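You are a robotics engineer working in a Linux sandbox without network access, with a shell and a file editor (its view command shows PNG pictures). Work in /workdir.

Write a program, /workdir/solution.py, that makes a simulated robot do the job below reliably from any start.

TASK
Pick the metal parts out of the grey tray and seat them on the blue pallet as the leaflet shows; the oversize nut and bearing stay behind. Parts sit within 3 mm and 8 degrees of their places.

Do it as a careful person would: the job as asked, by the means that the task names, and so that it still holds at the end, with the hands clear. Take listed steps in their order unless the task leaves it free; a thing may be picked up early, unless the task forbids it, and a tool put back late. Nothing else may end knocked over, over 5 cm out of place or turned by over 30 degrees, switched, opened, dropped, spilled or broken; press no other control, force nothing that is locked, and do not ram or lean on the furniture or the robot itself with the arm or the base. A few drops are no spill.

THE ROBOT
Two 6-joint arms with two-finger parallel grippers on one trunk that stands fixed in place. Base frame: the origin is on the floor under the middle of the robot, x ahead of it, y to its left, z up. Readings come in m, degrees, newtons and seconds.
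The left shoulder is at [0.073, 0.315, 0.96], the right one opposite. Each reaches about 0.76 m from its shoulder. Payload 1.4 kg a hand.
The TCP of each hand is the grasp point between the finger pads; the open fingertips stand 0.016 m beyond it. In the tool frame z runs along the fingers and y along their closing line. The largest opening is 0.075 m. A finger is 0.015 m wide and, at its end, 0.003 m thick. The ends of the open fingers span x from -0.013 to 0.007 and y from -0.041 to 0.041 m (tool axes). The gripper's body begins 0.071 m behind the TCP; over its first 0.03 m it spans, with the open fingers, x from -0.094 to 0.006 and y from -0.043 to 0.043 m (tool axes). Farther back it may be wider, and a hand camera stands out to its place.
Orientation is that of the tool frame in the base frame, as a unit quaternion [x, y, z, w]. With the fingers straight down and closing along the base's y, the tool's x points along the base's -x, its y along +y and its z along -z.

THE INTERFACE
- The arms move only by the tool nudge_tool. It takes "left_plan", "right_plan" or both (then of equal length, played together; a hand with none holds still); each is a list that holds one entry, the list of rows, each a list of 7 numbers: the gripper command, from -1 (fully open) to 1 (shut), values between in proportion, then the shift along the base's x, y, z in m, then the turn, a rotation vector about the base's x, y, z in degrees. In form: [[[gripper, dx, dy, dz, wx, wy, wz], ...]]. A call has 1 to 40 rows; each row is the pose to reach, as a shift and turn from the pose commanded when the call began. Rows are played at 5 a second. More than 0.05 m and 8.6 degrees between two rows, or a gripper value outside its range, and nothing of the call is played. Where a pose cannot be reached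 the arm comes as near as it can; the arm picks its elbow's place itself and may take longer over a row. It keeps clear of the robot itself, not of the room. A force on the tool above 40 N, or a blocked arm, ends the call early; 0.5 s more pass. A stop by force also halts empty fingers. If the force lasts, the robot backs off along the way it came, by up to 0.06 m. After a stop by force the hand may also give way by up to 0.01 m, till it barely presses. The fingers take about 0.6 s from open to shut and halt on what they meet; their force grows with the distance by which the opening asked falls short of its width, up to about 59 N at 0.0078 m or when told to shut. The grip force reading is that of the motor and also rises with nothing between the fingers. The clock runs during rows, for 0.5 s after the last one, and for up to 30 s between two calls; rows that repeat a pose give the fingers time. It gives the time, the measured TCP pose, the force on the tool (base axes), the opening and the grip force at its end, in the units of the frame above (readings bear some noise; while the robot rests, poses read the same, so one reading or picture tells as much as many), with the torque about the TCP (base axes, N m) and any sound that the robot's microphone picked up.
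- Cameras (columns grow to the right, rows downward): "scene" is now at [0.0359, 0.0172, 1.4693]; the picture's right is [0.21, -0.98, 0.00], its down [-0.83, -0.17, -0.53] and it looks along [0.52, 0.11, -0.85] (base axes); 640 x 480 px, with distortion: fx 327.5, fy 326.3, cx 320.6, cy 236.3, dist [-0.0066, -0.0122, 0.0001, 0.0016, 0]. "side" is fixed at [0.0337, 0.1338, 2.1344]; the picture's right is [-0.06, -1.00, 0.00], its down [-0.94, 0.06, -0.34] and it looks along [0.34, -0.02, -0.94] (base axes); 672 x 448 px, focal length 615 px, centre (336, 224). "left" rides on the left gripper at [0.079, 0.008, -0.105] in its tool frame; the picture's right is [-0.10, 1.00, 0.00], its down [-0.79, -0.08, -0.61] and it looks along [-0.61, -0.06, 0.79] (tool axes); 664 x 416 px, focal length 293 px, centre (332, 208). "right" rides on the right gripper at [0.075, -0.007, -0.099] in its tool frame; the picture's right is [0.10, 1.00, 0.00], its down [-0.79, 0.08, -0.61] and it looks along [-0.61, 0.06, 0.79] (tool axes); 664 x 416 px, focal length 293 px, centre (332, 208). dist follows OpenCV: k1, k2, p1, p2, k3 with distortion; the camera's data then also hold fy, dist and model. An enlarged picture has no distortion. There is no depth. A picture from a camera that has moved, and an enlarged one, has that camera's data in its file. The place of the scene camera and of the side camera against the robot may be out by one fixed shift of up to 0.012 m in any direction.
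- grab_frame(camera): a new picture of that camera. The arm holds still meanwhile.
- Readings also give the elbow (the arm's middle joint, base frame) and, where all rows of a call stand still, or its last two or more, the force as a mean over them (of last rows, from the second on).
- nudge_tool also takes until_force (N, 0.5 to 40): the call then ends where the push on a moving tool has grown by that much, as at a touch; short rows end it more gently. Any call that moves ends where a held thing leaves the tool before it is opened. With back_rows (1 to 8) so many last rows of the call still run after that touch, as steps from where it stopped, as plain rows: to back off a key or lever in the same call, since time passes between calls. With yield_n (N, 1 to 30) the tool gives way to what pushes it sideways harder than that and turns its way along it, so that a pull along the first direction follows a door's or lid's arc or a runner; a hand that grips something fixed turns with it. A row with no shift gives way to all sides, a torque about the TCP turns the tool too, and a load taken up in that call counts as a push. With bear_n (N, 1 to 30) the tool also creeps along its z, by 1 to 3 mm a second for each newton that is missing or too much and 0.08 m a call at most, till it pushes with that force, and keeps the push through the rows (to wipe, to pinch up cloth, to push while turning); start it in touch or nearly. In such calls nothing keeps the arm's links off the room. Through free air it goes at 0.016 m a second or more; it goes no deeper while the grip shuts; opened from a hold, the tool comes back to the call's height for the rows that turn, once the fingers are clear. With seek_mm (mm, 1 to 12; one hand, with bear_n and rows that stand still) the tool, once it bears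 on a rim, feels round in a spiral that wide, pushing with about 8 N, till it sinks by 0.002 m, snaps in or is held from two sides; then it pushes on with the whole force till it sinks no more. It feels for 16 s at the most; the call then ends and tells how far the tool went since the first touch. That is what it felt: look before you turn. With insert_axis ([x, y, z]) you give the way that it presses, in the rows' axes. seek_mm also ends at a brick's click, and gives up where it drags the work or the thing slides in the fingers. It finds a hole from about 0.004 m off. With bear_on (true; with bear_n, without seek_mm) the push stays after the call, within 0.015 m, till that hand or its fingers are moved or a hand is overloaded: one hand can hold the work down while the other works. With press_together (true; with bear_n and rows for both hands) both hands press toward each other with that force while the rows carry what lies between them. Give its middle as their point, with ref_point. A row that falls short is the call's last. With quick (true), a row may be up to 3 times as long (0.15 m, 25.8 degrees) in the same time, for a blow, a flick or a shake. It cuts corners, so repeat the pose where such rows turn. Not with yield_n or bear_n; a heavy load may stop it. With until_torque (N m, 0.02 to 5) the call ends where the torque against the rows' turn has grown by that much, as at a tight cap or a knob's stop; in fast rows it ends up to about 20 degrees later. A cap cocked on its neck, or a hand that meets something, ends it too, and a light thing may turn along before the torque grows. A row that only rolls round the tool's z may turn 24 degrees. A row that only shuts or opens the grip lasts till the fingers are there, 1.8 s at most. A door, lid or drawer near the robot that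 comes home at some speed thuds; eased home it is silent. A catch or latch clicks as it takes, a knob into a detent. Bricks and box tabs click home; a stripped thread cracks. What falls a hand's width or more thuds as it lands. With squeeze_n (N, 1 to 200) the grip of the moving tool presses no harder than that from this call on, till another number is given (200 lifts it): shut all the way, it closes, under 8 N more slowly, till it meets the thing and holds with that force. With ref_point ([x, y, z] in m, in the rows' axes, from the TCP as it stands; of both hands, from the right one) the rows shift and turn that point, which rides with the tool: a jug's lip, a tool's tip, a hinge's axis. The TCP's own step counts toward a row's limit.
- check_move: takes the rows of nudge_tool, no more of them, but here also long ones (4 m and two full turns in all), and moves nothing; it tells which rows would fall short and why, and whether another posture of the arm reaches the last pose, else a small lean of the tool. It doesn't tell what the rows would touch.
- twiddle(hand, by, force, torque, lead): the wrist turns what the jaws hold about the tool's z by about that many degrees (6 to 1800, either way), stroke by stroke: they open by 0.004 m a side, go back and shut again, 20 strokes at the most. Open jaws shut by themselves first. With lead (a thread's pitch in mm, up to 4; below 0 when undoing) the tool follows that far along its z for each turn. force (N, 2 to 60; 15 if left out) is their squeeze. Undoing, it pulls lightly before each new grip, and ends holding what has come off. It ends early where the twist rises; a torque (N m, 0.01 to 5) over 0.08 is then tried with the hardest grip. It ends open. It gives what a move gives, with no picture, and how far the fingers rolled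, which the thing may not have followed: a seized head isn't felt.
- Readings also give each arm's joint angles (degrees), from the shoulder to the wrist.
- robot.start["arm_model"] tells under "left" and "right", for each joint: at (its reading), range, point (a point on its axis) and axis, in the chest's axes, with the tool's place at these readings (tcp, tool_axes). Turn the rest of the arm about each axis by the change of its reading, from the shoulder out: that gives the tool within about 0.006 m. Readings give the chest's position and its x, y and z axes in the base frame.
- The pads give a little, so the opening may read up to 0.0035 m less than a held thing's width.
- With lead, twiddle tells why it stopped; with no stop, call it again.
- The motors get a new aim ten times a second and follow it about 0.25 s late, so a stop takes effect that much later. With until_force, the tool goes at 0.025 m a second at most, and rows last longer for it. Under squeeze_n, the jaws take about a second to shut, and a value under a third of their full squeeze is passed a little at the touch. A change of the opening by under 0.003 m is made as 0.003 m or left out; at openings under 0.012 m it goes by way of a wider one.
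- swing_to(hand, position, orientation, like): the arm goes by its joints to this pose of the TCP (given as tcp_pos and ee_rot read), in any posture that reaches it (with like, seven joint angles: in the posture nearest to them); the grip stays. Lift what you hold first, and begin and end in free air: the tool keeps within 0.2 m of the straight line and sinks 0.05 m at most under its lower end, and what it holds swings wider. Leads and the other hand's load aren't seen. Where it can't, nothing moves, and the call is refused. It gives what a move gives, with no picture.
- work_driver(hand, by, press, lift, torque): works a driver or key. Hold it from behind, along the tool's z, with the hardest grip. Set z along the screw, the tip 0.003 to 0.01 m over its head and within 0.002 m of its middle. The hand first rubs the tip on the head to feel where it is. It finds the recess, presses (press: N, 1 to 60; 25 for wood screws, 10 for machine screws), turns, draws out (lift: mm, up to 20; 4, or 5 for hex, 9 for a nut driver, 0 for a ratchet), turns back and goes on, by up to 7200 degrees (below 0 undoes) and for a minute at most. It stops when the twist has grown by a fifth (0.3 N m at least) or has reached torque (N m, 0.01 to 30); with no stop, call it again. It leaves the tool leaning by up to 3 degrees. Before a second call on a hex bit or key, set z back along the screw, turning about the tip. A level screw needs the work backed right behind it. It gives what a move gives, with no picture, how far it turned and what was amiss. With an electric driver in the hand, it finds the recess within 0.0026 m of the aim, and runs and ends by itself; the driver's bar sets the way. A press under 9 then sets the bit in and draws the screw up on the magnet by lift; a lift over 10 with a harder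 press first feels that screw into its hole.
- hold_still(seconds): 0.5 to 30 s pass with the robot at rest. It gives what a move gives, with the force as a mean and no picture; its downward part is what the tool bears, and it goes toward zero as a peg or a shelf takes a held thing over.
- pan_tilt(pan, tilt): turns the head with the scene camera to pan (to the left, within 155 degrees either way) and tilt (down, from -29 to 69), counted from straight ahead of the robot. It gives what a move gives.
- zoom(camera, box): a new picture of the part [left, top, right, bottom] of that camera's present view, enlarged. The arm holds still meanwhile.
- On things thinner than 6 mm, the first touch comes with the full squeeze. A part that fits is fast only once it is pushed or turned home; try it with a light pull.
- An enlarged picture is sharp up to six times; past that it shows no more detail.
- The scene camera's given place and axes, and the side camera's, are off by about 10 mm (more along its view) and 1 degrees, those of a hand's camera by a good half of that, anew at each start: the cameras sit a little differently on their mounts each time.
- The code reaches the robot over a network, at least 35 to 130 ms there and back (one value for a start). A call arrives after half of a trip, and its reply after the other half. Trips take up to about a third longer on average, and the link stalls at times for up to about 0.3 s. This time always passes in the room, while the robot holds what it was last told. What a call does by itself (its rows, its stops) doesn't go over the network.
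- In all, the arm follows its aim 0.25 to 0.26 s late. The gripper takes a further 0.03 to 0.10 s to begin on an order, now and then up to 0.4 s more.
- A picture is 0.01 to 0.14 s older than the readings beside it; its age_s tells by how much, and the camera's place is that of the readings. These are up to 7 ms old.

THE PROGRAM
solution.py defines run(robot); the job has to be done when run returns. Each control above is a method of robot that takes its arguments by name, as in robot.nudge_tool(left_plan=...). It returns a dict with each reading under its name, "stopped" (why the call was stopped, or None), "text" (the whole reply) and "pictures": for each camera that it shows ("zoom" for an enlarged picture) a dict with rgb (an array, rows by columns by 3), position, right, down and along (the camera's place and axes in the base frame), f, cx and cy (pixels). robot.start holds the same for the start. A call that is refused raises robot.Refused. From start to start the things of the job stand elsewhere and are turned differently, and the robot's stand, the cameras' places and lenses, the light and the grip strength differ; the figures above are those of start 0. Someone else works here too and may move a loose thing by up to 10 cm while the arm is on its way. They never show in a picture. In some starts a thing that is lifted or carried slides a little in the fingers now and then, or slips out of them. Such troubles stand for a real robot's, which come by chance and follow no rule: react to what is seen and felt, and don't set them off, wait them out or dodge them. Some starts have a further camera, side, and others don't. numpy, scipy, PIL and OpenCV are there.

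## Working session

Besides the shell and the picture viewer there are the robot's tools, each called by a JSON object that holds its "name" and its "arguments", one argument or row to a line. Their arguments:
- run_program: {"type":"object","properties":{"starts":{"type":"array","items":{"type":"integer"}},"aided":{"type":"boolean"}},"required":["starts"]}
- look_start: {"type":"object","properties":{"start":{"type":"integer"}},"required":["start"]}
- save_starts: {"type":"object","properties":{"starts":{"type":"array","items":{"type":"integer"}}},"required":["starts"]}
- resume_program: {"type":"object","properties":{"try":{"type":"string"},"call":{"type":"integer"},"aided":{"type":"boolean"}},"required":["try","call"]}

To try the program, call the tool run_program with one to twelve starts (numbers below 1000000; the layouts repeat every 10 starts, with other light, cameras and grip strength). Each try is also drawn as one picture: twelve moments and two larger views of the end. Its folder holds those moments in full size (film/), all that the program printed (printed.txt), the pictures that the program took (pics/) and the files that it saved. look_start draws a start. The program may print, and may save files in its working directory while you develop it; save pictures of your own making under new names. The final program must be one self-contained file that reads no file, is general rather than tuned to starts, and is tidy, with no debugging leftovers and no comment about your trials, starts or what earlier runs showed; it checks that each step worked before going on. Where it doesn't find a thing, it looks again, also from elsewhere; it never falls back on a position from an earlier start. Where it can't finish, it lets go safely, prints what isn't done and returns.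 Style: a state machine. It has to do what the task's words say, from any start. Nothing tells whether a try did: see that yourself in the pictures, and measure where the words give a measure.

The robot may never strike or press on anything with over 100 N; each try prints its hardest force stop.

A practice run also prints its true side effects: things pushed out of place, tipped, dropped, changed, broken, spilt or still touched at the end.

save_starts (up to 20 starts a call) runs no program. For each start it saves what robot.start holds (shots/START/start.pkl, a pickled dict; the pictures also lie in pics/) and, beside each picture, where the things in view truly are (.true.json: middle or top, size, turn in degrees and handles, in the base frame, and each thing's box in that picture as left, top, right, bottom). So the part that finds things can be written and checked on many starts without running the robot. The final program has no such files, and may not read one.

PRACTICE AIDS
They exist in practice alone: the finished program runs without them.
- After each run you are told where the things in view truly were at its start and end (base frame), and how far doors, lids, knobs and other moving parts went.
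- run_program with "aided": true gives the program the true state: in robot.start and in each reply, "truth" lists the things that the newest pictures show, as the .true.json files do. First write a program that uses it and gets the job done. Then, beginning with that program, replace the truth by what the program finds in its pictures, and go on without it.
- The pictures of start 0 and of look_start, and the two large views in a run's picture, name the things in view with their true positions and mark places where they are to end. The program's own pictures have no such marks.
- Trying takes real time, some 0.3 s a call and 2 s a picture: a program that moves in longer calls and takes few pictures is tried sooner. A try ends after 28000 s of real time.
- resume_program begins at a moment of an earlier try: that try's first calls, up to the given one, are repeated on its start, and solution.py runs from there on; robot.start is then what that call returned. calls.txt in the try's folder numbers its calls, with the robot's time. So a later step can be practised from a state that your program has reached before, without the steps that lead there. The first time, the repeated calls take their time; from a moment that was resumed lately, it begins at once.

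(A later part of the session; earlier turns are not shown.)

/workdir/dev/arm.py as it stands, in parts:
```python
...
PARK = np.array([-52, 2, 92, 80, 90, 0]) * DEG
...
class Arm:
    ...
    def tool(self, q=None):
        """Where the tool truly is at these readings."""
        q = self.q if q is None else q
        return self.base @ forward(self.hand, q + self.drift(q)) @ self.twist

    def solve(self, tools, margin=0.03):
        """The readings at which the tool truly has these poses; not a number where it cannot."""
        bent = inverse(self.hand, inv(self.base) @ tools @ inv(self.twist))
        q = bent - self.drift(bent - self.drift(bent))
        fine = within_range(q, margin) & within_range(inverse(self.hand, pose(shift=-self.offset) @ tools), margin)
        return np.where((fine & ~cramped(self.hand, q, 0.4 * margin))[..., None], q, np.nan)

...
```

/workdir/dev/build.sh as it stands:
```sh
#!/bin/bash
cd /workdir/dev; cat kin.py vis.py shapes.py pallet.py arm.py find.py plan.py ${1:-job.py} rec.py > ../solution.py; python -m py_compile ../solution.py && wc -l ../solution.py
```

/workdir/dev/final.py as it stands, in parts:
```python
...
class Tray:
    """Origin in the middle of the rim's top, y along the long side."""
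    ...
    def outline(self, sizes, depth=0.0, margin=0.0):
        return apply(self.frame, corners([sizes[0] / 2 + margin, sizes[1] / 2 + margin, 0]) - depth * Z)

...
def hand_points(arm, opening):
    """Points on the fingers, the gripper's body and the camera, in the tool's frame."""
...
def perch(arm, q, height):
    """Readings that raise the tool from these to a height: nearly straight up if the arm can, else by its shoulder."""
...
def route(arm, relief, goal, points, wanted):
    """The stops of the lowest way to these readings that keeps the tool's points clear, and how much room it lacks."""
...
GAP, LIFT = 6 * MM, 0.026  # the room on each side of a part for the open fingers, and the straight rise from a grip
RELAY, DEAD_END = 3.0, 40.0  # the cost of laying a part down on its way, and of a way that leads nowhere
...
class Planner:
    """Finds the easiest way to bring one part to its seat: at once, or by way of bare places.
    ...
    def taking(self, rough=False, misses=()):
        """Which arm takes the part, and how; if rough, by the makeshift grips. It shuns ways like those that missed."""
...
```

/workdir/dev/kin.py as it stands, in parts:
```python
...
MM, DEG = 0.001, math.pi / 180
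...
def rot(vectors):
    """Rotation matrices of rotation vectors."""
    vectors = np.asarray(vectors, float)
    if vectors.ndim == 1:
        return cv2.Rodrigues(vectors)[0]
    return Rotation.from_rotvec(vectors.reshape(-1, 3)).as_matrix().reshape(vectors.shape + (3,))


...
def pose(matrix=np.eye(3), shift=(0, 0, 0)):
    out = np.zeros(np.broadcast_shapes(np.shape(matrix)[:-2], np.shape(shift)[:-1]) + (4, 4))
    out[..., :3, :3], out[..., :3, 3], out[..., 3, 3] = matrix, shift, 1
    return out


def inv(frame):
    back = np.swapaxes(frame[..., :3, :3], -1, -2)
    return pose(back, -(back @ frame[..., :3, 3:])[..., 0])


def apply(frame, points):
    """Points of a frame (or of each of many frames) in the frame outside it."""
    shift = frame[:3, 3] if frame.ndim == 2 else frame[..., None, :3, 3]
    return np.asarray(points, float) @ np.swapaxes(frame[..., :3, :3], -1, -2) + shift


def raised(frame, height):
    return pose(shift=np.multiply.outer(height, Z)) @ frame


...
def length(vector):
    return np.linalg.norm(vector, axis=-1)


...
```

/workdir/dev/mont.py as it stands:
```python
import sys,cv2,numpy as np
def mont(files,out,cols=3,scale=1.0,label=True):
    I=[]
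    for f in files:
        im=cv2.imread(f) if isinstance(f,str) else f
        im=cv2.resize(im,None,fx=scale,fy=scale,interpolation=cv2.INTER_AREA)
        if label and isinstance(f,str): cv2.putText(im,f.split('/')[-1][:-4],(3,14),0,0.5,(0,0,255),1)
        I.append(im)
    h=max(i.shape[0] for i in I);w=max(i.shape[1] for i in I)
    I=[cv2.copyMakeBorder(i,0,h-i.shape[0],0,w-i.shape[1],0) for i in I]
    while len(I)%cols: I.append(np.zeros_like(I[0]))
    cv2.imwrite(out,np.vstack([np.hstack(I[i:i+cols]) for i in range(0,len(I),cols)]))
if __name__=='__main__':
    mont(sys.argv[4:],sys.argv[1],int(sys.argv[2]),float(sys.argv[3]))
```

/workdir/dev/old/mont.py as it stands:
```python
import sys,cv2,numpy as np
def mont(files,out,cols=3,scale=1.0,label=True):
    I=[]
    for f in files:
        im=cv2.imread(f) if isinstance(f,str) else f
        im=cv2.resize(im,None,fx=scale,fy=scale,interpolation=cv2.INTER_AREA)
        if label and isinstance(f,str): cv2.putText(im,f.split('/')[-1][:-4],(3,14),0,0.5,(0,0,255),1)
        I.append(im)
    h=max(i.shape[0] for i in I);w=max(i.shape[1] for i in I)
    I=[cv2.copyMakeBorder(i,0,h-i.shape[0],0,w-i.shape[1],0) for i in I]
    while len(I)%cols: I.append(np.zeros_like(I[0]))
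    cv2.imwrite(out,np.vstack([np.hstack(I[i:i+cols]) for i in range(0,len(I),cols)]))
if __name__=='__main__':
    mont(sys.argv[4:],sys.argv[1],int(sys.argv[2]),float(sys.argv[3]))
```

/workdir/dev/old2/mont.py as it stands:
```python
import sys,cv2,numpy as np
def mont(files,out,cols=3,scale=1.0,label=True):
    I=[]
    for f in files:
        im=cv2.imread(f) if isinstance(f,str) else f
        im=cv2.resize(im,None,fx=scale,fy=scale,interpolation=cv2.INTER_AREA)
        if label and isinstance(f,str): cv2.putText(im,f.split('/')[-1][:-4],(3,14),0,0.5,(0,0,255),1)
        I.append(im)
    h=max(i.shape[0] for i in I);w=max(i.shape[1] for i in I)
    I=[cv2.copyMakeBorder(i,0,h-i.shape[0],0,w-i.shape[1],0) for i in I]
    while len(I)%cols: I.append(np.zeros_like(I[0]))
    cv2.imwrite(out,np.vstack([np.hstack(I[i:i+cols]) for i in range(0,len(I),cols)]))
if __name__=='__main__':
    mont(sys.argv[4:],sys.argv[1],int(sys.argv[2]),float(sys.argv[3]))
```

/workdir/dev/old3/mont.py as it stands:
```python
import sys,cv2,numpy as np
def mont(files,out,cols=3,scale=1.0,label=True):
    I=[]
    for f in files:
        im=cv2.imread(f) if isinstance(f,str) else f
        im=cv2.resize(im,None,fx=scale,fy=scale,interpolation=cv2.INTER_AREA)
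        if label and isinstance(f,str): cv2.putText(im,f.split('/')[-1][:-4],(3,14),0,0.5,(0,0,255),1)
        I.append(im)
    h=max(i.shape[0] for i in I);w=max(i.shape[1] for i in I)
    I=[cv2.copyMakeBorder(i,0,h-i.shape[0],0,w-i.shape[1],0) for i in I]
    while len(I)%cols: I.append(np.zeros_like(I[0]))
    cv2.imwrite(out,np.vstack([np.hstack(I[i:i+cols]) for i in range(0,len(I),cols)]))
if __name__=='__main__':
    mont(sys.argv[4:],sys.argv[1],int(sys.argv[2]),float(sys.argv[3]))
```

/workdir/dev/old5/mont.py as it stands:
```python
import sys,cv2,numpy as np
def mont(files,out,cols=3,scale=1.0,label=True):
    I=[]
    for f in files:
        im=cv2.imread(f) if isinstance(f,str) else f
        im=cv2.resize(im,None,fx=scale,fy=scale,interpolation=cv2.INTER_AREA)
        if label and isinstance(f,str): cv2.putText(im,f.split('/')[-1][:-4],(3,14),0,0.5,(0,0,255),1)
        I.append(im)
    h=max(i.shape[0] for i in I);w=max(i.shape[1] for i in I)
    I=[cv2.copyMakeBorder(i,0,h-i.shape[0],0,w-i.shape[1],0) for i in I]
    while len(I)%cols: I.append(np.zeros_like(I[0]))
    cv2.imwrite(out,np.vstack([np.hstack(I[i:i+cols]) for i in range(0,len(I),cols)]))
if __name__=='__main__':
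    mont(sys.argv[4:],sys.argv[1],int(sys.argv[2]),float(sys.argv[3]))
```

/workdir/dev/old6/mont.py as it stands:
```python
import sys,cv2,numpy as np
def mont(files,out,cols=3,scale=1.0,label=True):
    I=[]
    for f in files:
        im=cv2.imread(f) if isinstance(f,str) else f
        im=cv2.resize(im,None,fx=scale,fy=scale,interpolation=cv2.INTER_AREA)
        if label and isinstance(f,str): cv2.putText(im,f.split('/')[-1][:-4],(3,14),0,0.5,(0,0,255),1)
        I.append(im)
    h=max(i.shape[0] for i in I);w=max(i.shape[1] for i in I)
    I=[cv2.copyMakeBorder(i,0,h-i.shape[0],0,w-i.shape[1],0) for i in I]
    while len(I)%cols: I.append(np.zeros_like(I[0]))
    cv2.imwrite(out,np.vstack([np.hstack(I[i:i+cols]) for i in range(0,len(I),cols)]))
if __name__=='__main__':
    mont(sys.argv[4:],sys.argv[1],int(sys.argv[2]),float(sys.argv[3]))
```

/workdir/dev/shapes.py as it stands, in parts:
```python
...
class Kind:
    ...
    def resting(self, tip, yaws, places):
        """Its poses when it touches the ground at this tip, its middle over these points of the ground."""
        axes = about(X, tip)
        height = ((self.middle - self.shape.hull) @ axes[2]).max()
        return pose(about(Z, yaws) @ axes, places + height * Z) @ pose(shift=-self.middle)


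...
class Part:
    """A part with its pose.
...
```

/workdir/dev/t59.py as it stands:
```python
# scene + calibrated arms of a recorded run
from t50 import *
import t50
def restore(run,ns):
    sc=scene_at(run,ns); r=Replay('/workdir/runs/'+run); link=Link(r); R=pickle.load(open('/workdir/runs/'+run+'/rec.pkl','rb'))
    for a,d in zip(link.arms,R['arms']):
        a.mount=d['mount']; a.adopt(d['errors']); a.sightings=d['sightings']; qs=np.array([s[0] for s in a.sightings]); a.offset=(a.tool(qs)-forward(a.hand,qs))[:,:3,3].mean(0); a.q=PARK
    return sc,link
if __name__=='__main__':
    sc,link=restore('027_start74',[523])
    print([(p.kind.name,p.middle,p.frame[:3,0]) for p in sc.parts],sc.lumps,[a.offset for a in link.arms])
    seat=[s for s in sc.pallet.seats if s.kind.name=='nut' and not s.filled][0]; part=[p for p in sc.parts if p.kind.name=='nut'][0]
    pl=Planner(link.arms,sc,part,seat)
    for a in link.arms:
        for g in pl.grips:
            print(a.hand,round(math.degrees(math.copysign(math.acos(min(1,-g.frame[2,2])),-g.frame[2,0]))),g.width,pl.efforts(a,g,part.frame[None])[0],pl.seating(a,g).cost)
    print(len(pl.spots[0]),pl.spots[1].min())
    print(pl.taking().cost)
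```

```bash
cd /workdir/dev; cat > pics.py <<'EOF'
# pics.py run lo hi : picture files of these calls
import sys,glob
def files(run):
    d='/workdir/runs/'+run; calls=[l.split() for l in open(d+'/calls.txt') if l[0].isdigit()]
    F=sorted((f for f in glob.glob(d+'/pics/*.png') if '/000_' not in f),key=lambda f:int(f.split('/')[-1].split('_')[0]))
    C=[int(c[0]) for c in calls if c[3] in('zoom','grab_frame')]; assert len(C)==len(F),(len(C),len(F)); return dict(zip(C,F))
if __name__=='__main__': print(*[f for c,f in files(sys.argv[1]).items() if int(sys.argv[2])<=c<=int(sys.argv[3])])
EOF
sed -n 385,440p ../runs/029_start95/calls.txt | awk '{printf "%s %s %s; ",$1,$2,substr($4,1,2)}'; python mont.py /tmp/a.jpg 4 0.55 $(python pics.py 029_start95 387 429)
```

```text
385 716.4 nu; 386 719.8 nu; 387 719.9 zo; 388 720.1 gr; 389 722.9 nu; 390 723.0 zo; 391 723.2 gr; 392 726.0 nu; 393 727.5 nu; 394 729.2 nu; 395 730.6 nu; 396 732.1 nu; 397 735.5 nu; 398 736.3 nu; 399 737.3 nu; 400 738.7 nu; 401 740.0 nu; 402 740.8 sw; 403 744.0 nu; 404 744.8 sw; 405 744.8 gr; 406 744.9 zo; 407 745.6 zo; 408 751.7 gr; 409 751.8 zo; 410 752.6 zo; 411 753.7 zo; 412 758.3 gr; 413 758.4 zo; 414 759.2 zo; 415 760.2 zo; 416 765.0 gr; 417 765.1 zo; 418 765.8 zo; 419 766.8 zo; 420 776.3 nu; 421 776.4 gr; 422 777.6 zo; 423 779.9 nu; 424 781.1 nu; 425 782.5 nu; 426 784.1 nu; 427 788.3 nu; 428 789.9 nu; 429 790.0 gr; 430 793.4 nu; 431 794.6 nu; 432 795.4 nu; 433 796.4 nu; 434 797.8 nu; 435 799.9 nu; 436 806.9 nu; 437 809.5 nu; 438 810.3 sw; 439 810.4 gr; 440 810.5 zo; 
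```

View /tmp/a.jpg

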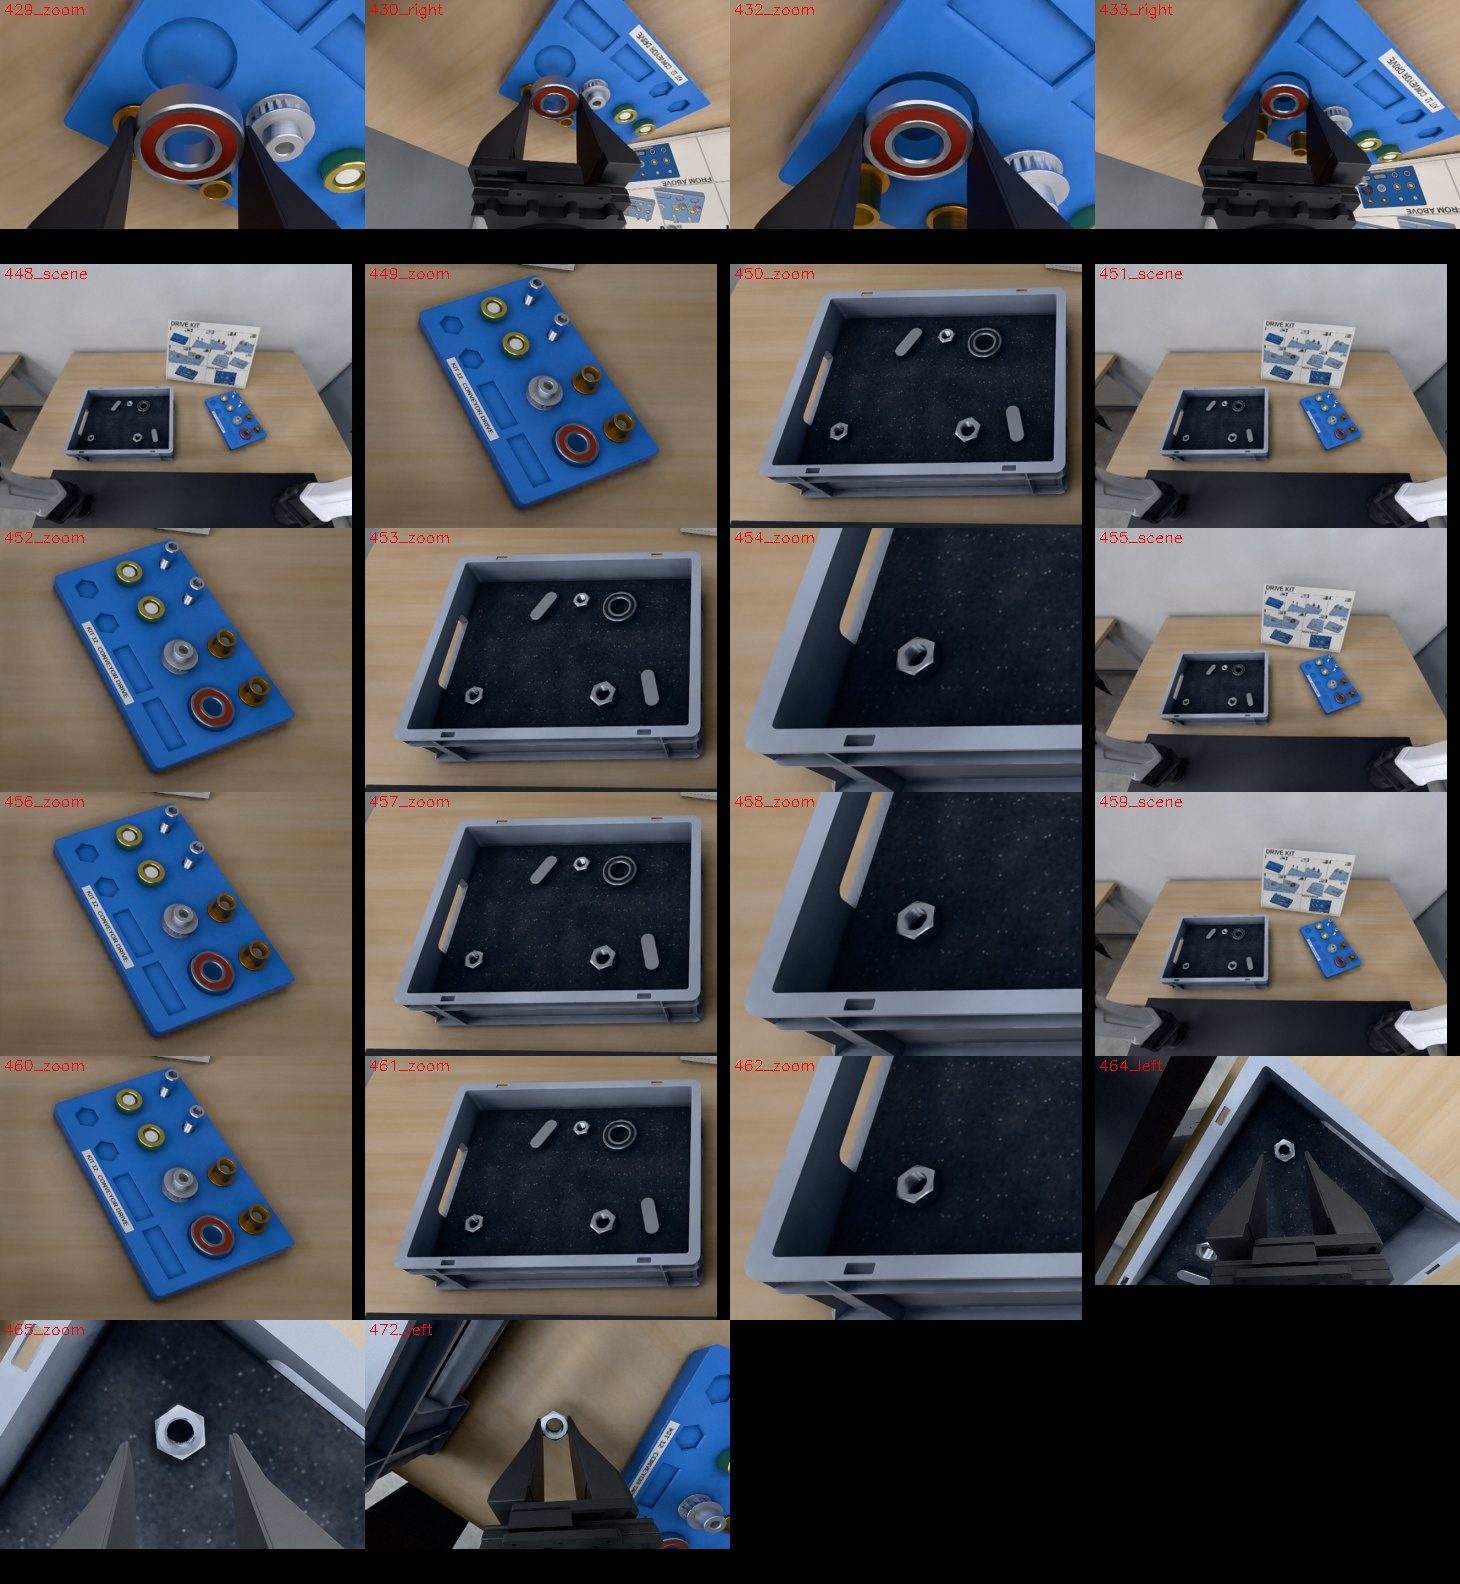

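```bash
cd /workdir/dev; cat > t67.py <<'EOF'
# planner + route on displaced parts
from t59 import *
import t50
rng=np.random.default_rng(int(sys.argv[2])); stats=collections.Counter()
def hull2(p): return cv2.convexHull(apply(p.frame,p.kind.shape.hull)[:,:2].astype(np.float32))
def gap(h,g):
    pts=np.vstack([np.linspace(a,b,6) for a,b in zip(h[:,0],np.roll(h[:,0],1,0))]); return -max(cv2.pointPolygonTest(g,tuple(map(float,x)),True) for x in pts)
def routable(m,relief):
    arm=m.arm; arm.q=PARK; q=arm.solve(raised(m.tool,LIFT),0.0)
    return not np.isnan(q[0]) and route(arm,relief,perch(arm,q,m.tool[2,3]+.06),hand_points(arm,m.grip.opening),14*MM)[1]<=.59
for run in sys.argv[1].split(','):
    sc,link=restore(run,[]); all_=list(sc.parts); order=[]
    for s in sc.pallet.seats: order.append(next(p for p in all_ if p.kind is s.kind and p not in order))
    for n in range(int(sys.argv[3])):
        k=rng.integers(12); seat=sc.pallet.seats[k]
        for i,s in enumerate(sc.pallet.seats): s.filled=i<k
        others=[p for p in all_ if p not in order[:k+1]]; p0=order[k]; table=rng.uniform()<.5
        T=sc.tray.frame[:3,3]; P=sc.pallet.frame[:3,3]
        while True:
            a=rng.uniform(0,6.28); d=rng.uniform(.04,.1)*np.array([np.cos(a),np.sin(a),0])
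            if table:
                base=np.array([.37,(T[1]-.2+P[1]+.1)/2,sc.table.height]); p=Part(p0.kind,p0.kind.resting(p0.kind.rests[0],rng.uniform(0,6.28),base+d),sc.table)
                g=min(gap(hull2(p),cv2.convexHull(o[:,:2].astype(np.float32))) for o in(sc.tray.outline(Tray.OUTER),apply(sc.pallet.frame,sc.pallet.box)))
            else:
                p=Part(p0.kind,pose(rot(rng.uniform(-.5,.5)*Z),p0.middle+d)@pose(shift=-p0.middle)@p0.frame,sc.foam)
                loc=apply(inv(sc.tray.frame)@p.frame,p.kind.shape.hull)[:,:2]; g=min((np.array(Tray.FOAM)/2-np.abs(loc)).min(),*[min(gap(hull2(p),hull2(o)),gap(hull2(o),hull2(p))) for o in others])
            if g>.003: break
        sc.parts=others+[p]; res='none'
        for rough in(False,True):
            pl=Planner(link.arms,sc,p,seat); m=pl.taking(rough)
            if m.cost<DEAD_END: res=('rough' if rough else 'ok')+('' if routable(m,pl.relief) else '-noroute'); break
        if res=='none':
            for o in others:
                s2=next((s for s in sc.pallet.seats if s.kind is o.kind and not s.filled),None)
                if s2 and length(o.middle-p.middle)-o.kind.shape.radius<.055:
                    sc.parts=[x for x in others if x is not o]+[p]
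                    if min(Planner(link.arms,sc,p,seat).taking(r).cost for r in(False,True))<DEAD_END: res='room'; break
        stats[p.ground.name,res]+=1
        if res not in('ok','rough'): print(run[-2:],res,p.kind.name,p.ground.name,p.middle,'gap %.0f'%(g*1e3),'in tray',apply(inv(sc.tray.frame),p.middle)[:2],flush=True)
print(sorted(stats.items()))
EOF
export OMP_NUM_THREADS=1; (timeout 570 python t67.py 028_start80,028_start81,028_start82,028_start83,027_start75 1 36 > /tmp/o1 2>&1 &) ; timeout 570 python t67.py 028_start84,028_start86,028_start87,028_start88,028_start89 2 36 > /tmp/o2 2>&1; sleep 5; cat /tmp/o1 /tmp/o2 | grep -v missing
```

```text
      swept tray ('screw', 86) 0.49 [519.773 405.542 811.016]
[(('table', 'ok'), 71), (('table', 'rough'), 5), (('tray', 'ok'), 95), (('tray', 'rough'), 9)]
84 ok-noroute screw table [ 0.292 -0.165  0.757] gap 84 in tray [-0.194 -0.349]
      swept tray ('screw', 86) 0.53 [492.853 357.794 816.383]
86 none screw tray [0.54  0.1   0.814] gap 9 in tray [ 0.026 -0.146]
86 none screw tray [0.549 0.102 0.814] gap 9 in tray [ 0.034 -0.145]
      swept tray ('screw', 86) 0.54 [459.914 183.996 824.89 ]
87 none key table [ 0.276 -0.171  0.757] gap 27 in tray [-0.169 -0.244]
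89 none screw table [ 0.387 -0.125  0.727] gap 4 in tray [-0.04  -0.226]
[(('table', 'none'), 2), (('table', 'ok'), 71), (('table', 'ok-noroute'), 1), (('table', 'rough'), 8), (('tray', 'none'), 2), (('tray', 'ok'), 88), (('tray', 'rough'), 8)]
```

```bash
cd /workdir/dev; sed -i 's/^DROP=0$/DROP=0.05/' rec.py; grep -n "^DROP" rec.py; ./build.sh
```

```text
46:DROP=0.05
2260 ../solution.py
```

{"name": "run_program", "arguments": {
  "starts": [102,103,104,105,106,107,108,109,110,111],
  "aided": true
}}

```text
start 102: the program ran to its end; ended at 1285 s after 694 calls; force stops 0; side effects: none; picture: runs/030_start102/film.png
truly, at the start (base frame, m): kit pallet middle [0.468, -0.264, 0.761], turned 64.0 degrees; cap screw middle [0.491, 0.262, 0.812], turned 9.0 degrees; cap screw middle [0.489, 0.036, 0.812], turned -14.0 degrees; bronze bush middle [0.566, 0.275, 0.817], turned -89.0 degrees; bronze bush middle [0.494, 0.111, 0.817], turned -89.0 degrees; shaft collar middle [0.567, 0.015, 0.811], turned 111.0 degrees; shaft collar middle [0.423, 0.146, 0.811], turned -14.0 degrees; toothed pulley middle [0.487, 0.183, 0.817], turned -89.0 degrees; ball bearing middle [0.417, 0.212, 0.811], turned -89.0 degrees; steel nut middle [0.571, 0.145, 0.811], turned -75.0 degrees; steel nut middle [0.41, 0.276, 0.811], turned -48.0 degrees; parallel key middle [0.561, 0.205, 0.81], turned -27.0 degrees; parallel key middle [0.421, 0.022, 0.81], turned 15.0 degrees; oversize nut middle [0.41, 0.088, 0.813], turned -69.0 degrees; oversize bearing middle [0.558, 0.081, 0.811], turned -89.0 degrees; grey picking tray middle [0.485, 0.147, 0.799], turned 1.0 degrees
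truly, at the end (base frame, m): kit pallet middle [0.468, -0.264, 0.761], turned 64.0 degrees; cap screw middle [0.378, -0.327, 0.775], turned 18.0 degrees; cap screw middle [0.402, -0.276, 0.775], turned -66.0 degrees; bronze bush middle [0.46, -0.157, 0.777], turned -106.0 degrees; bronze bush middle [0.433, -0.213, 0.777], turned -106.0 degrees; shaft collar middle [0.451, -0.3, 0.772], turned 74.0 degrees; shaft collar middle [0.427, -0.35, 0.772], turned -101.0 degrees; toothed pulley middle [0.48, -0.24, 0.778], turned -163.0 degrees; ball bearing middle [0.507, -0.18, 0.767], turned 78.0 degrees; steel nut middle [0.497, -0.329, 0.766], turned -116.0 degrees; steel nut middle [0.474, -0.375, 0.766], turned -116.0 degrees; parallel key middle [0.556, -0.208, 0.767], turned 63.0 degrees; parallel key middle [0.525, -0.272, 0.767], turned 64.0 degrees
All twelve parts are seated.
real 1551 cpu 290

start 103: the program ran to its end; ended at 1420 s after 793 calls; force stops 0; side effects: none; picture: runs/030_start103/film.png
truly, at the start (base frame, m): kit pallet middle [0.433, -0.393, 0.761], turned 93.0 degrees; cap screw middle [0.474, 0.161, 0.812], turned 9.0 degrees; cap screw middle [0.472, -0.065, 0.812], turned -14.0 degrees; bronze bush middle [0.549, 0.174, 0.817], turned -90.0 degrees; bronze bush middle [0.477, 0.01, 0.817], turned -90.0 degrees; shaft collar middle [0.549, -0.086, 0.811], turned 110.0 degrees; shaft collar middle [0.406, 0.045, 0.811], turned -15.0 degrees; toothed pulley middle [0.47, 0.082, 0.817], turned -90.0 degrees; ball bearing middle [0.4, 0.111, 0.811], turned -90.0 degrees; steel nut middle [0.554, 0.044, 0.811], turned -76.0 degrees; steel nut middle [0.393, 0.175, 0.811], turned -49.0 degrees; parallel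 key middle [0.544, 0.104, 0.81], turned -28.0 degrees; parallel key middle [0.403, -0.079, 0.81], turned 14.0 degrees; oversize nut middle [0.393, -0.013, 0.813], turned -70.0 degrees; oversize bearing middle [0.541, -0.02, 0.811], turned -90.0 degrees; grey picking tray middle [0.468, 0.046, 0.799], turned 0.0 degrees
truly, at the end (base frame, m): kit pallet middle [0.433, -0.393, 0.761], turned 93.0 degrees; cap screw middle [0.385, -0.491, 0.775], turned 73.0 degrees; cap screw middle [0.382, -0.435, 0.775], turned 23.0 degrees; bronze bush middle [0.374, -0.304, 0.777], turned 145.0 degrees; bronze bush middle [0.377, -0.366, 0.777], turned -120.0 degrees; shaft collar middle [0.435, -0.432, 0.772], turned -80.0 degrees; shaft collar middle [0.438, -0.488, 0.772], turned -73.0 degrees; toothed pulley middle [0.432, -0.367, 0.778], turned -144.0 degrees; ball bearing middle [0.426, -0.302, 0.767], turned 16.0 degrees; steel nut middle [0.492, -0.487, 0.766], turned -87.0 degrees; steel nut middle [0.49, -0.436, 0.766], turned 153.0 degrees; parallel key middle [0.486, -0.372, 0.767], turned 93.0 degrees; parallel key middle [0.473, -0.176, 0.746], turned 29.0 degrees
Not seated: key.
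real 1578 cpu 306

start 104: the program ran to its end; ended at 1260 s after 690 calls; force stops 0; side effects: none; picture: runs/030_start104/film.png
truly, at the start (base frame, m): kit pallet middle [0.517, -0.282, 0.761], turned 170.0 degrees; cap screw middle [0.533, 0.283, 0.812], turned 4.0 degrees; cap screw middle [0.513, 0.058, 0.812], turned -18.0 degrees; bronze bush middle [0.609, 0.29, 0.817], turned -94.0 degrees; bronze bush middle [0.523, 0.132, 0.817], turned -94.0 degrees; shaft collar middle [0.588, 0.031, 0.811], turned 106.0 degrees; shaft collar middle [0.456, 0.173, 0.811], turned -19.0 degrees; toothed pulley middle [0.522, 0.204, 0.817], turned -94.0 degrees; ball bearing middle [0.455, 0.239, 0.811], turned -94.0 degrees; steel nut middle [0.603, 0.16, 0.811], turned -80.0 degrees; steel nut middle [0.453, 0.303, 0.811], turned -53.0 degrees; parallel key middle [0.598, 0.221, 0.81], turned -32.0 degrees; parallel key middle [0.443, 0.049, 0.81], turned 10.0 degrees; oversize nut middle [0.438, 0.116, 0.813], turned -74.0 degrees; oversize bearing middle [0.585, 0.097, 0.811], turned -94.0 degrees; grey picking tray middle [0.518, 0.168, 0.799], turned -4.0 degrees
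truly, at the end (base frame, m): kit pallet middle [0.517, -0.282, 0.761], turned 170.0 degrees; cap screw middle [0.603, -0.351, 0.775], turned 79.0 degrees; cap screw middle [0.548, -0.341, 0.775], turned 70.0 degrees; bronze bush middle [0.417, -0.319, 0.777], turned -161.0 degrees; bronze bush middle [0.478, -0.33, 0.777], turned -153.0 degrees; shaft collar middle [0.556, -0.288, 0.772], turned 164.0 degrees; shaft collar middle [0.612, -0.298, 0.772], turned 24.0 degrees; toothed pulley middle [0.492, -0.278, 0.778], turned -159.0 degrees; ball bearing middle [0.427, -0.268, 0.767], turned -1.0 degrees; steel nut middle [0.572, -0.236, 0.766], turned 171.0 degrees; steel nut middle [0.623, -0.245, 0.766], turned -9.0 degrees; parallel key middle [0.44, -0.214, 0.767], turned -10.0 degrees; parallel key middle [0.509, -0.225, 0.767], turned -10.0 degrees
All twelve parts are seated.
real 1475 cpu 261

start 105: the program ran to its end; ended at 1101 s after 636 calls; force stops 0; side effects: none; picture: runs/030_start105/film.png
truly, at the start (base frame, m): kit pallet middle [0.419, -0.241, 0.761], turned -160.0 degrees; cap screw middle [0.374, 0.344, 0.812], turned 10.0 degrees; cap screw middle [0.375, 0.118, 0.812], turned -13.0 degrees; bronze bush middle [0.448, 0.359, 0.817], turned -89.0 degrees; bronze bush middle [0.378, 0.193, 0.817], turned -89.0 degrees; shaft collar middle [0.452, 0.099, 0.811], turned 111.0 degrees; shaft collar middle [0.307, 0.228, 0.811], turned -14.0 degrees; toothed pulley middle [0.37, 0.265, 0.817], turned -89.0 degrees; ball bearing middle [0.3, 0.294, 0.811], turned -89.0 degrees; steel nut middle [0.455, 0.229, 0.811], turned -75.0 degrees; steel nut middle [0.292, 0.357, 0.811], turned -48.0 degrees;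 parallel key middle [0.444, 0.289, 0.81], turned -27.0 degrees; parallel key middle [0.306, 0.104, 0.81], turned 15.0 degrees; oversize nut middle [0.295, 0.169, 0.813], turned -69.0 degrees; grey picking tray middle [0.369, 0.229, 0.799], turned 1.0 degrees; oversize bearing middle [0.443, 0.165, 0.811], turned -89.0 degrees
truly, at the end (base frame, m): kit pallet middle [0.419, -0.241, 0.761], turned -160.0 degrees; cap screw middle [0.528, -0.258, 0.775], turned 63.0 degrees; cap screw middle [0.476, -0.277, 0.775], turned -19.0 degrees; bronze bush middle [0.351, -0.323, 0.777], turned 164.0 degrees; bronze bush middle [0.411, -0.302, 0.777], turned -150.0 degrees; shaft collar middle [0.51, -0.207, 0.772], turned 15.0 degrees; shaft collar middle [0.457, -0.227, 0.772], turned -97.0 degrees; toothed pulley middle [0.395, -0.25, 0.778], turned -143.0 degrees; ball bearing middle [0.334, -0.275, 0.767], turned 151.0 degrees; steel nut middle [0.492, -0.159, 0.77], turned 144.0 degrees; steel nut middle [0.443, -0.174, 0.766], turned -99.0 degrees; parallel key middle [0.318, -0.221, 0.767], turned 20.0 degrees; parallel key middle [0.384, -0.197, 0.767], turned 21.0 degrees; grey picking tray middle [0.369, 0.229, 0.799], turned 1.0 degrees; oversize nut middle [0.295, 0.17, 0.813], turned -69.0 degrees
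All twelve parts are seated.
real 1398 cpu 265

start 106: the program ran to its end; ended at 1328 s after 709 calls; force stops 0; side effects: none; picture: runs/030_start106/film.png
truly, at the start (base frame, m): kit pallet middle [0.506, -0.187, 0.761], turned -23.0 degrees; cap screw middle [0.479, 0.346, 0.812], turned 15.0 degrees; cap screw middle [0.502, 0.122, 0.812], turned -8.0 degrees; bronze bush middle [0.553, 0.368, 0.817], turned -83.0 degrees; bronze bush middle [0.499, 0.196, 0.817], turned -83.0 degrees; shaft collar middle [0.581, 0.11, 0.811], turned 117.0 degrees; shaft collar middle [0.425, 0.224, 0.811], turned -8.0 degrees; toothed pulley middle [0.484, 0.267, 0.817], turned -83.0 degrees; ball bearing middle [0.411, 0.289, 0.811], turned -83.0 degrees; steel nut middle [0.572, 0.239, 0.811], turned -69.0 degrees; steel nut middle [0.397, 0.352, 0.811], turned -42.0 degrees; parallel key middle [0.555, 0.298, 0.81], turned -21.0 degrees; parallel key middle [0.435, 0.1, 0.81], turned 21.0 degrees; oversize nut middle [0.418, 0.165, 0.813], turned -63.0 degrees; oversize bearing middle [0.566, 0.174, 0.811], turned -83.0 degrees; grey picking tray middle [0.486, 0.231, 0.799], turned 7.0 degrees
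truly, at the end (base frame, m): kit pallet middle [0.506, -0.187, 0.761], turned -23.0 degrees; cap screw middle [0.49, -0.122, 0.775], turned -10.0 degrees; cap screw middle [0.439, -0.1, 0.775], turned 10.0 degrees; bronze bush middle [0.613, -0.173, 0.777], turned -83.0 degrees; bronze bush middle [0.555, -0.15, 0.777], turned 49.0 degrees; shaft collar middle [0.418, -0.15, 0.772], turned 131.0 degrees; shaft collar middle [0.469, -0.172, 0.772], turned 33.0 degrees; toothed pulley middle [0.53, -0.197, 0.778], turned 5.0 degrees; ball bearing middle [0.592, -0.222, 0.767], turned 33.0 degrees; steel nut middle [0.395, -0.199, 0.766], turned -143.0 degrees; steel nut middle [0.443, -0.218, 0.766], turned 157.0 degrees; parallel key middle [0.566, -0.271, 0.767], turned -24.0 degrees; parallel key middle [0.503, -0.244, 0.767], turned -23.0 degrees
All twelve parts are seated.
real 1551 cpu 266

start 107: the program ran to its end; ended at 989 s after 513 calls; force stops 0; side effects: none; picture: runs/030_start107/film.png
truly, at the start (base frame, m): kit pallet middle [0.433, -0.335, 0.761], turned -11.0 degrees; cap screw middle [0.47, 0.166, 0.812], turned 6.0 degrees; cap screw middle [0.458, -0.06, 0.812], turned -16.0 degrees; bronze bush middle [0.546, 0.176, 0.817], turned -92.0 degrees; bronze bush middle [0.466, 0.015, 0.817], turned -92.0 degrees; shaft collar middle [0.535, -0.084, 0.811], turned 108.0 degrees; shaft collar middle [0.397, 0.053, 0.811], turned -17.0 degrees; toothed pulley middle [0.462, 0.087, 0.817], turned -92.0 degrees; ball bearing middle [0.393, 0.119, 0.811], turned -92.0 degrees; steel nut middle [0.545, 0.046, 0.811], turned -78.0 degrees; steel nut middle [0.39, 0.183, 0.811], turned -51.0 degrees; parallel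 key middle [0.537, 0.106, 0.81], turned -30.0 degrees; parallel key middle [0.389, -0.071, 0.81], turned 12.0 degrees; oversize nut middle [0.381, -0.004, 0.813], turned -72.0 degrees; oversize bearing middle [0.529, -0.017, 0.811], turned -92.0 degrees; grey picking tray middle [0.459, 0.051, 0.799], turned -2.0 degrees
truly, at the end (base frame, m): kit pallet middle [0.433, -0.335, 0.761], turned -11.0 degrees; cap screw middle [0.349, -0.264, 0.775], turned -30.0 degrees; cap screw middle [0.404, -0.274, 0.775], turned -23.0 degrees; bronze bush middle [0.534, -0.3, 0.777], turned 164.0 degrees; bronze bush middle [0.472, -0.288, 0.777], turned 124.0 degrees; shaft collar middle [0.394, -0.326, 0.772], turned -85.0 degrees; shaft collar middle [0.338, -0.316, 0.772], turned 2.0 degrees; toothed pulley middle [0.458, -0.34, 0.778], turned -148.0 degrees; ball bearing middle [0.524, -0.35, 0.767], turned -100.0 degrees; steel nut middle [0.326, -0.369, 0.766], turned 169.0 degrees; steel nut middle [0.377, -0.379, 0.766], turned 169.0 degrees; parallel key middle [0.509, -0.405, 0.767], turned -11.0 degrees; parallel key middle [0.44, -0.391, 0.767], turned -11.0 degrees
All twelve parts are seated.
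real 1223 cpu 211

start 108: the program ran to its end; ended at 2149 s after 1211 calls; force stops 0; side effects: none; picture: runs/030_start108/film.png
truly, at the start (base frame, m): kit pallet middle [0.459, -0.278, 0.761], turned 152.0 degrees; cap screw middle [0.448, 0.31, 0.812], turned 9.0 degrees; cap screw middle [0.447, 0.084, 0.812], turned -14.0 degrees; bronze bush middle [0.523, 0.324, 0.817], turned -89.0 degrees; bronze bush middle [0.451, 0.159, 0.817], turned -89.0 degrees; shaft collar middle [0.524, 0.064, 0.811], turned 111.0 degrees; shaft collar middle [0.381, 0.195, 0.811], turned -14.0 degrees; toothed pulley middle [0.444, 0.231, 0.817], turned -89.0 degrees; ball bearing middle [0.374, 0.26, 0.811], turned -89.0 degrees; steel nut middle [0.529, 0.194, 0.811], turned -75.0 degrees; steel nut middle [0.367, 0.324, 0.811], turned -48.0 degrees; parallel key middle [0.518, 0.254, 0.81], turned -27.0 degrees; parallel key middle [0.378, 0.071, 0.81], turned 15.0 degrees; oversize nut middle [0.367, 0.136, 0.813], turned -69.0 degrees; oversize bearing middle [0.515, 0.13, 0.811], turned -89.0 degrees; grey picking tray middle [0.443, 0.195, 0.799], turned 1.0 degrees
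truly, at the end (base frame, m): kit pallet middle [0.487, -0.194, 0.761], turned 150.0 degrees; cap screw middle [0.543, -0.289, 0.775], turned 85.0 degrees; cap screw middle [0.494, -0.26, 0.775], turned 53.0 degrees; bronze bush middle [0.38, -0.195, 0.777], turned -145.0 degrees; bronze bush middle [0.433, -0.226, 0.777], turned -165.0 degrees; shaft collar middle [0.522, -0.215, 0.772], turned 118.0 degrees; shaft collar middle [0.57, -0.242, 0.772], turned -29.0 degrees; toothed pulley middle [0.464, -0.181, 0.778], turned -87.0 degrees; ball bearing middle [0.406, -0.15, 0.767], turned -161.0 degrees; steel nut middle [0.428, 0.007, 0.864], turned -65.0 degrees; steel nut middle [0.599, -0.197, 0.766], turned -29.0 degrees; parallel key middle [0.439, -0.103, 0.767], turned -30.0 degrees; parallel key middle [0.499, -0.139, 0.767], turned -30.0 degrees; oversize nut middle [0.367, 0.136, 0.813], turned -69.0 degrees; grey picking tray middle [0.443, 0.195, 0.799], turned 1.0 degrees
Not seated: nut.
real 2230 cpu 513

start 109: the program ran to its end; ended at 1051 s after 543 calls; force stops 0; side effects: none; picture: runs/030_start109/film.png
truly, at the start (base frame, m): kit pallet middle [0.432, -0.32, 0.761], turned 145.0 degrees; cap screw middle [0.43, 0.218, 0.812], turned 6.0 degrees; cap screw middle [0.417, -0.008, 0.812], turned -17.0 degrees; bronze bush middle [0.505, 0.228, 0.817], turned -92.0 degrees; bronze bush middle [0.425, 0.067, 0.817], turned -92.0 degrees; shaft collar middle [0.493, -0.032, 0.811], turned 108.0 degrees; shaft collar middle [0.357, 0.106, 0.811], turned -17.0 degrees; toothed pulley middle [0.422, 0.139, 0.817], turned -92.0 degrees; ball bearing middle [0.353, 0.172, 0.811], turned -92.0 degrees; steel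 nut middle [0.504, 0.098, 0.811], turned -78.0 degrees; steel nut middle [0.35, 0.236, 0.811], turned -51.0 degrees; parallel key middle [0.497, 0.158, 0.81], turned -30.0 degrees; parallel key middle [0.348, -0.018, 0.81], turned 12.0 degrees; oversize nut middle [0.34, 0.048, 0.813], turned -72.0 degrees; oversize bearing middle [0.488, 0.034, 0.811], turned -92.0 degrees; grey picking tray middle [0.418, 0.103, 0.799], turned -2.0 degrees
truly, at the end (base frame, m): kit pallet middle [0.432, -0.32, 0.761], turned 145.0 degrees; cap screw middle [0.434, -0.387, 0.775], turned 81.0 degrees; cap screw middle [0.48, -0.419, 0.775], turned -32.0 degrees; bronze bush middle [0.326, -0.312, 0.777], turned -97.0 degrees; bronze bush middle [0.376, -0.347, 0.777], turned -59.0 degrees; shaft collar middle [0.464, -0.343, 0.772], turned -14.0 degrees; shaft collar middle [0.51, -0.374, 0.772], turned -49.0 degrees; toothed pulley middle [0.411, -0.305, 0.778], turned -140.0 degrees; ball bearing middle [0.355, -0.269, 0.767], turned -97.0 degrees; steel nut middle [0.543, -0.331, 0.766], turned -94.0 degrees; steel nut middle [0.5, -0.302, 0.766], turned -34.0 degrees; parallel key middle [0.39, -0.225, 0.767], turned -35.0 degrees; parallel key middle [0.448, -0.266, 0.767], turned -35.0 degrees
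All twelve parts are seated.
real 1261 cpu 212

start 110: the program ran to its end; ended at 1137 s after 612 calls; force stops 0; side effects: none; picture: runs/030_start110/film.png
truly, at the start (base frame, m): kit pallet middle [0.513, -0.117, 0.761], turned -43.0 degrees; cap screw middle [0.521, 0.417, 0.812], turned 16.0 degrees; cap screw middle [0.548, 0.193, 0.812], turned -7.0 degrees; bronze bush middle [0.594, 0.44, 0.817], turned -82.0 degrees; bronze bush middle [0.543, 0.267, 0.817], turned -82.0 degrees; shaft collar middle [0.627, 0.182, 0.811], turned 118.0 degrees; shaft collar middle [0.468, 0.294, 0.811], turned -7.0 degrees; toothed pulley middle [0.527, 0.338, 0.817], turned -82.0 degrees; ball bearing middle [0.454, 0.358, 0.811], turned -82.0 degrees; steel nut middle [0.615, 0.312, 0.811], turned -68.0 degrees; steel nut middle [0.439, 0.421, 0.811], turned -41.0 degrees; parallel key middle [0.597, 0.37, 0.81], turned -20.0 degrees; parallel key middle [0.481, 0.17, 0.81], turned 22.0 degrees; oversize nut middle [0.462, 0.234, 0.813], turned -62.0 degrees; grey picking tray middle [0.53, 0.302, 0.799], turned 8.0 degrees
truly, at the end (base frame, m): kit pallet middle [0.513, -0.117, 0.761], turned -43.0 degrees; cap screw middle [0.52, -0.05, 0.775], turned 43.0 degrees; cap screw middle [0.48, -0.011, 0.775], turned 18.0 degrees; bronze bush middle [0.617, -0.14, 0.777], turned -145.0 degrees; bronze bush middle [0.571, -0.098, 0.777], turned 178.0 degrees; shaft collar middle [0.484, -0.09, 0.772], turned 141.0 degrees; shaft collar middle [0.443, -0.051, 0.772], turned 147.0 degrees; toothed pulley middle [0.532, -0.135, 0.778], turned -66.0 degrees; ball bearing middle [0.581, -0.179, 0.767], turned -86.0 degrees; steel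 nut middle [0.443, -0.124, 0.766], turned -103.0 degrees; steel nut middle [0.405, -0.09, 0.766], turned -43.0 degrees; parallel key middle [0.54, -0.217, 0.767], turned -44.0 degrees; parallel key middle [0.489, -0.169, 0.767], turned -43.0 degrees; oversize nut middle [0.462, 0.234, 0.813], turned -62.0 degrees; grey picking tray middle [0.53, 0.302, 0.799], turned 8.0 degrees
All twelve parts are seated.
real 1364 cpu 231

start 111: the program ran to its end; ended at 1052 s after 586 calls; force stops 0; side effects: none; picture: runs/030_start111/film.png
truly, at the start (base frame, m): kit pallet middle [0.451, -0.28, 0.761], turned -18.0 degrees; cap screw middle [0.406, 0.221, 0.812], turned 14.0 degrees; cap screw middle [0.43, -0.004, 0.812], turned -9.0 degrees; bronze bush middle [0.479, 0.243, 0.817], turned -83.0 degrees; bronze bush middle [0.426, 0.071, 0.817], turned -83.0 degrees; shaft collar middle [0.509, -0.015, 0.811], turned 117.0 degrees; shaft collar middle [0.352, 0.098, 0.811], turned -8.0 degrees; toothed pulley middle [0.411, 0.142, 0.817], turned -83.0 degrees; ball bearing middle [0.338, 0.163, 0.811], turned -83.0 degrees; steel nut middle [0.499, 0.115, 0.811], turned -69.0 degrees; steel nut middle [0.324, 0.226, 0.811], turned -42.0 degrees; parallel key middle [0.481, 0.173, 0.81], turned -21.0 degrees; parallel key middle [0.363, -0.025, 0.81], turned 21.0 degrees; oversize nut middle [0.345, 0.039, 0.813], turned -63.0 degrees; grey picking tray middle [0.413, 0.106, 0.799], turned 7.0 degrees; oversize bearing middle [0.493, 0.049, 0.811], turned -83.0 degrees
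truly, at the end (base frame, m): kit pallet middle [0.451, -0.28, 0.761], turned -18.0 degrees; cap screw middle [0.43, -0.216, 0.775], turned -6.0 degrees; cap screw middle [0.376, -0.199, 0.775], turned 0.0 degrees; bronze bush middle [0.555, -0.257, 0.777], turned -100.0 degrees; bronze bush middle [0.495, -0.237, 0.777], turned -74.0 degrees; shaft collar middle [0.412, -0.268, 0.772], turned 152.0 degrees; shaft collar middle [0.359, -0.251, 0.772], turned -8.0 degrees; toothed pulley middle [0.476, -0.288, 0.778], turned -148.0 degrees; ball bearing middle [0.539, -0.307, 0.767], turned -148.0 degrees; steel nut middle [0.39, -0.317, 0.766], turned 103.0 degrees; steel nut middle [0.341, -0.301, 0.766], turned 161.0 degrees; parallel key middle [0.519, -0.359, 0.767], turned -18.0 degrees; parallel key middle [0.451, -0.337, 0.767], turned -18.0 degrees
All twelve parts are seated.
real 1331 cpu 241
```

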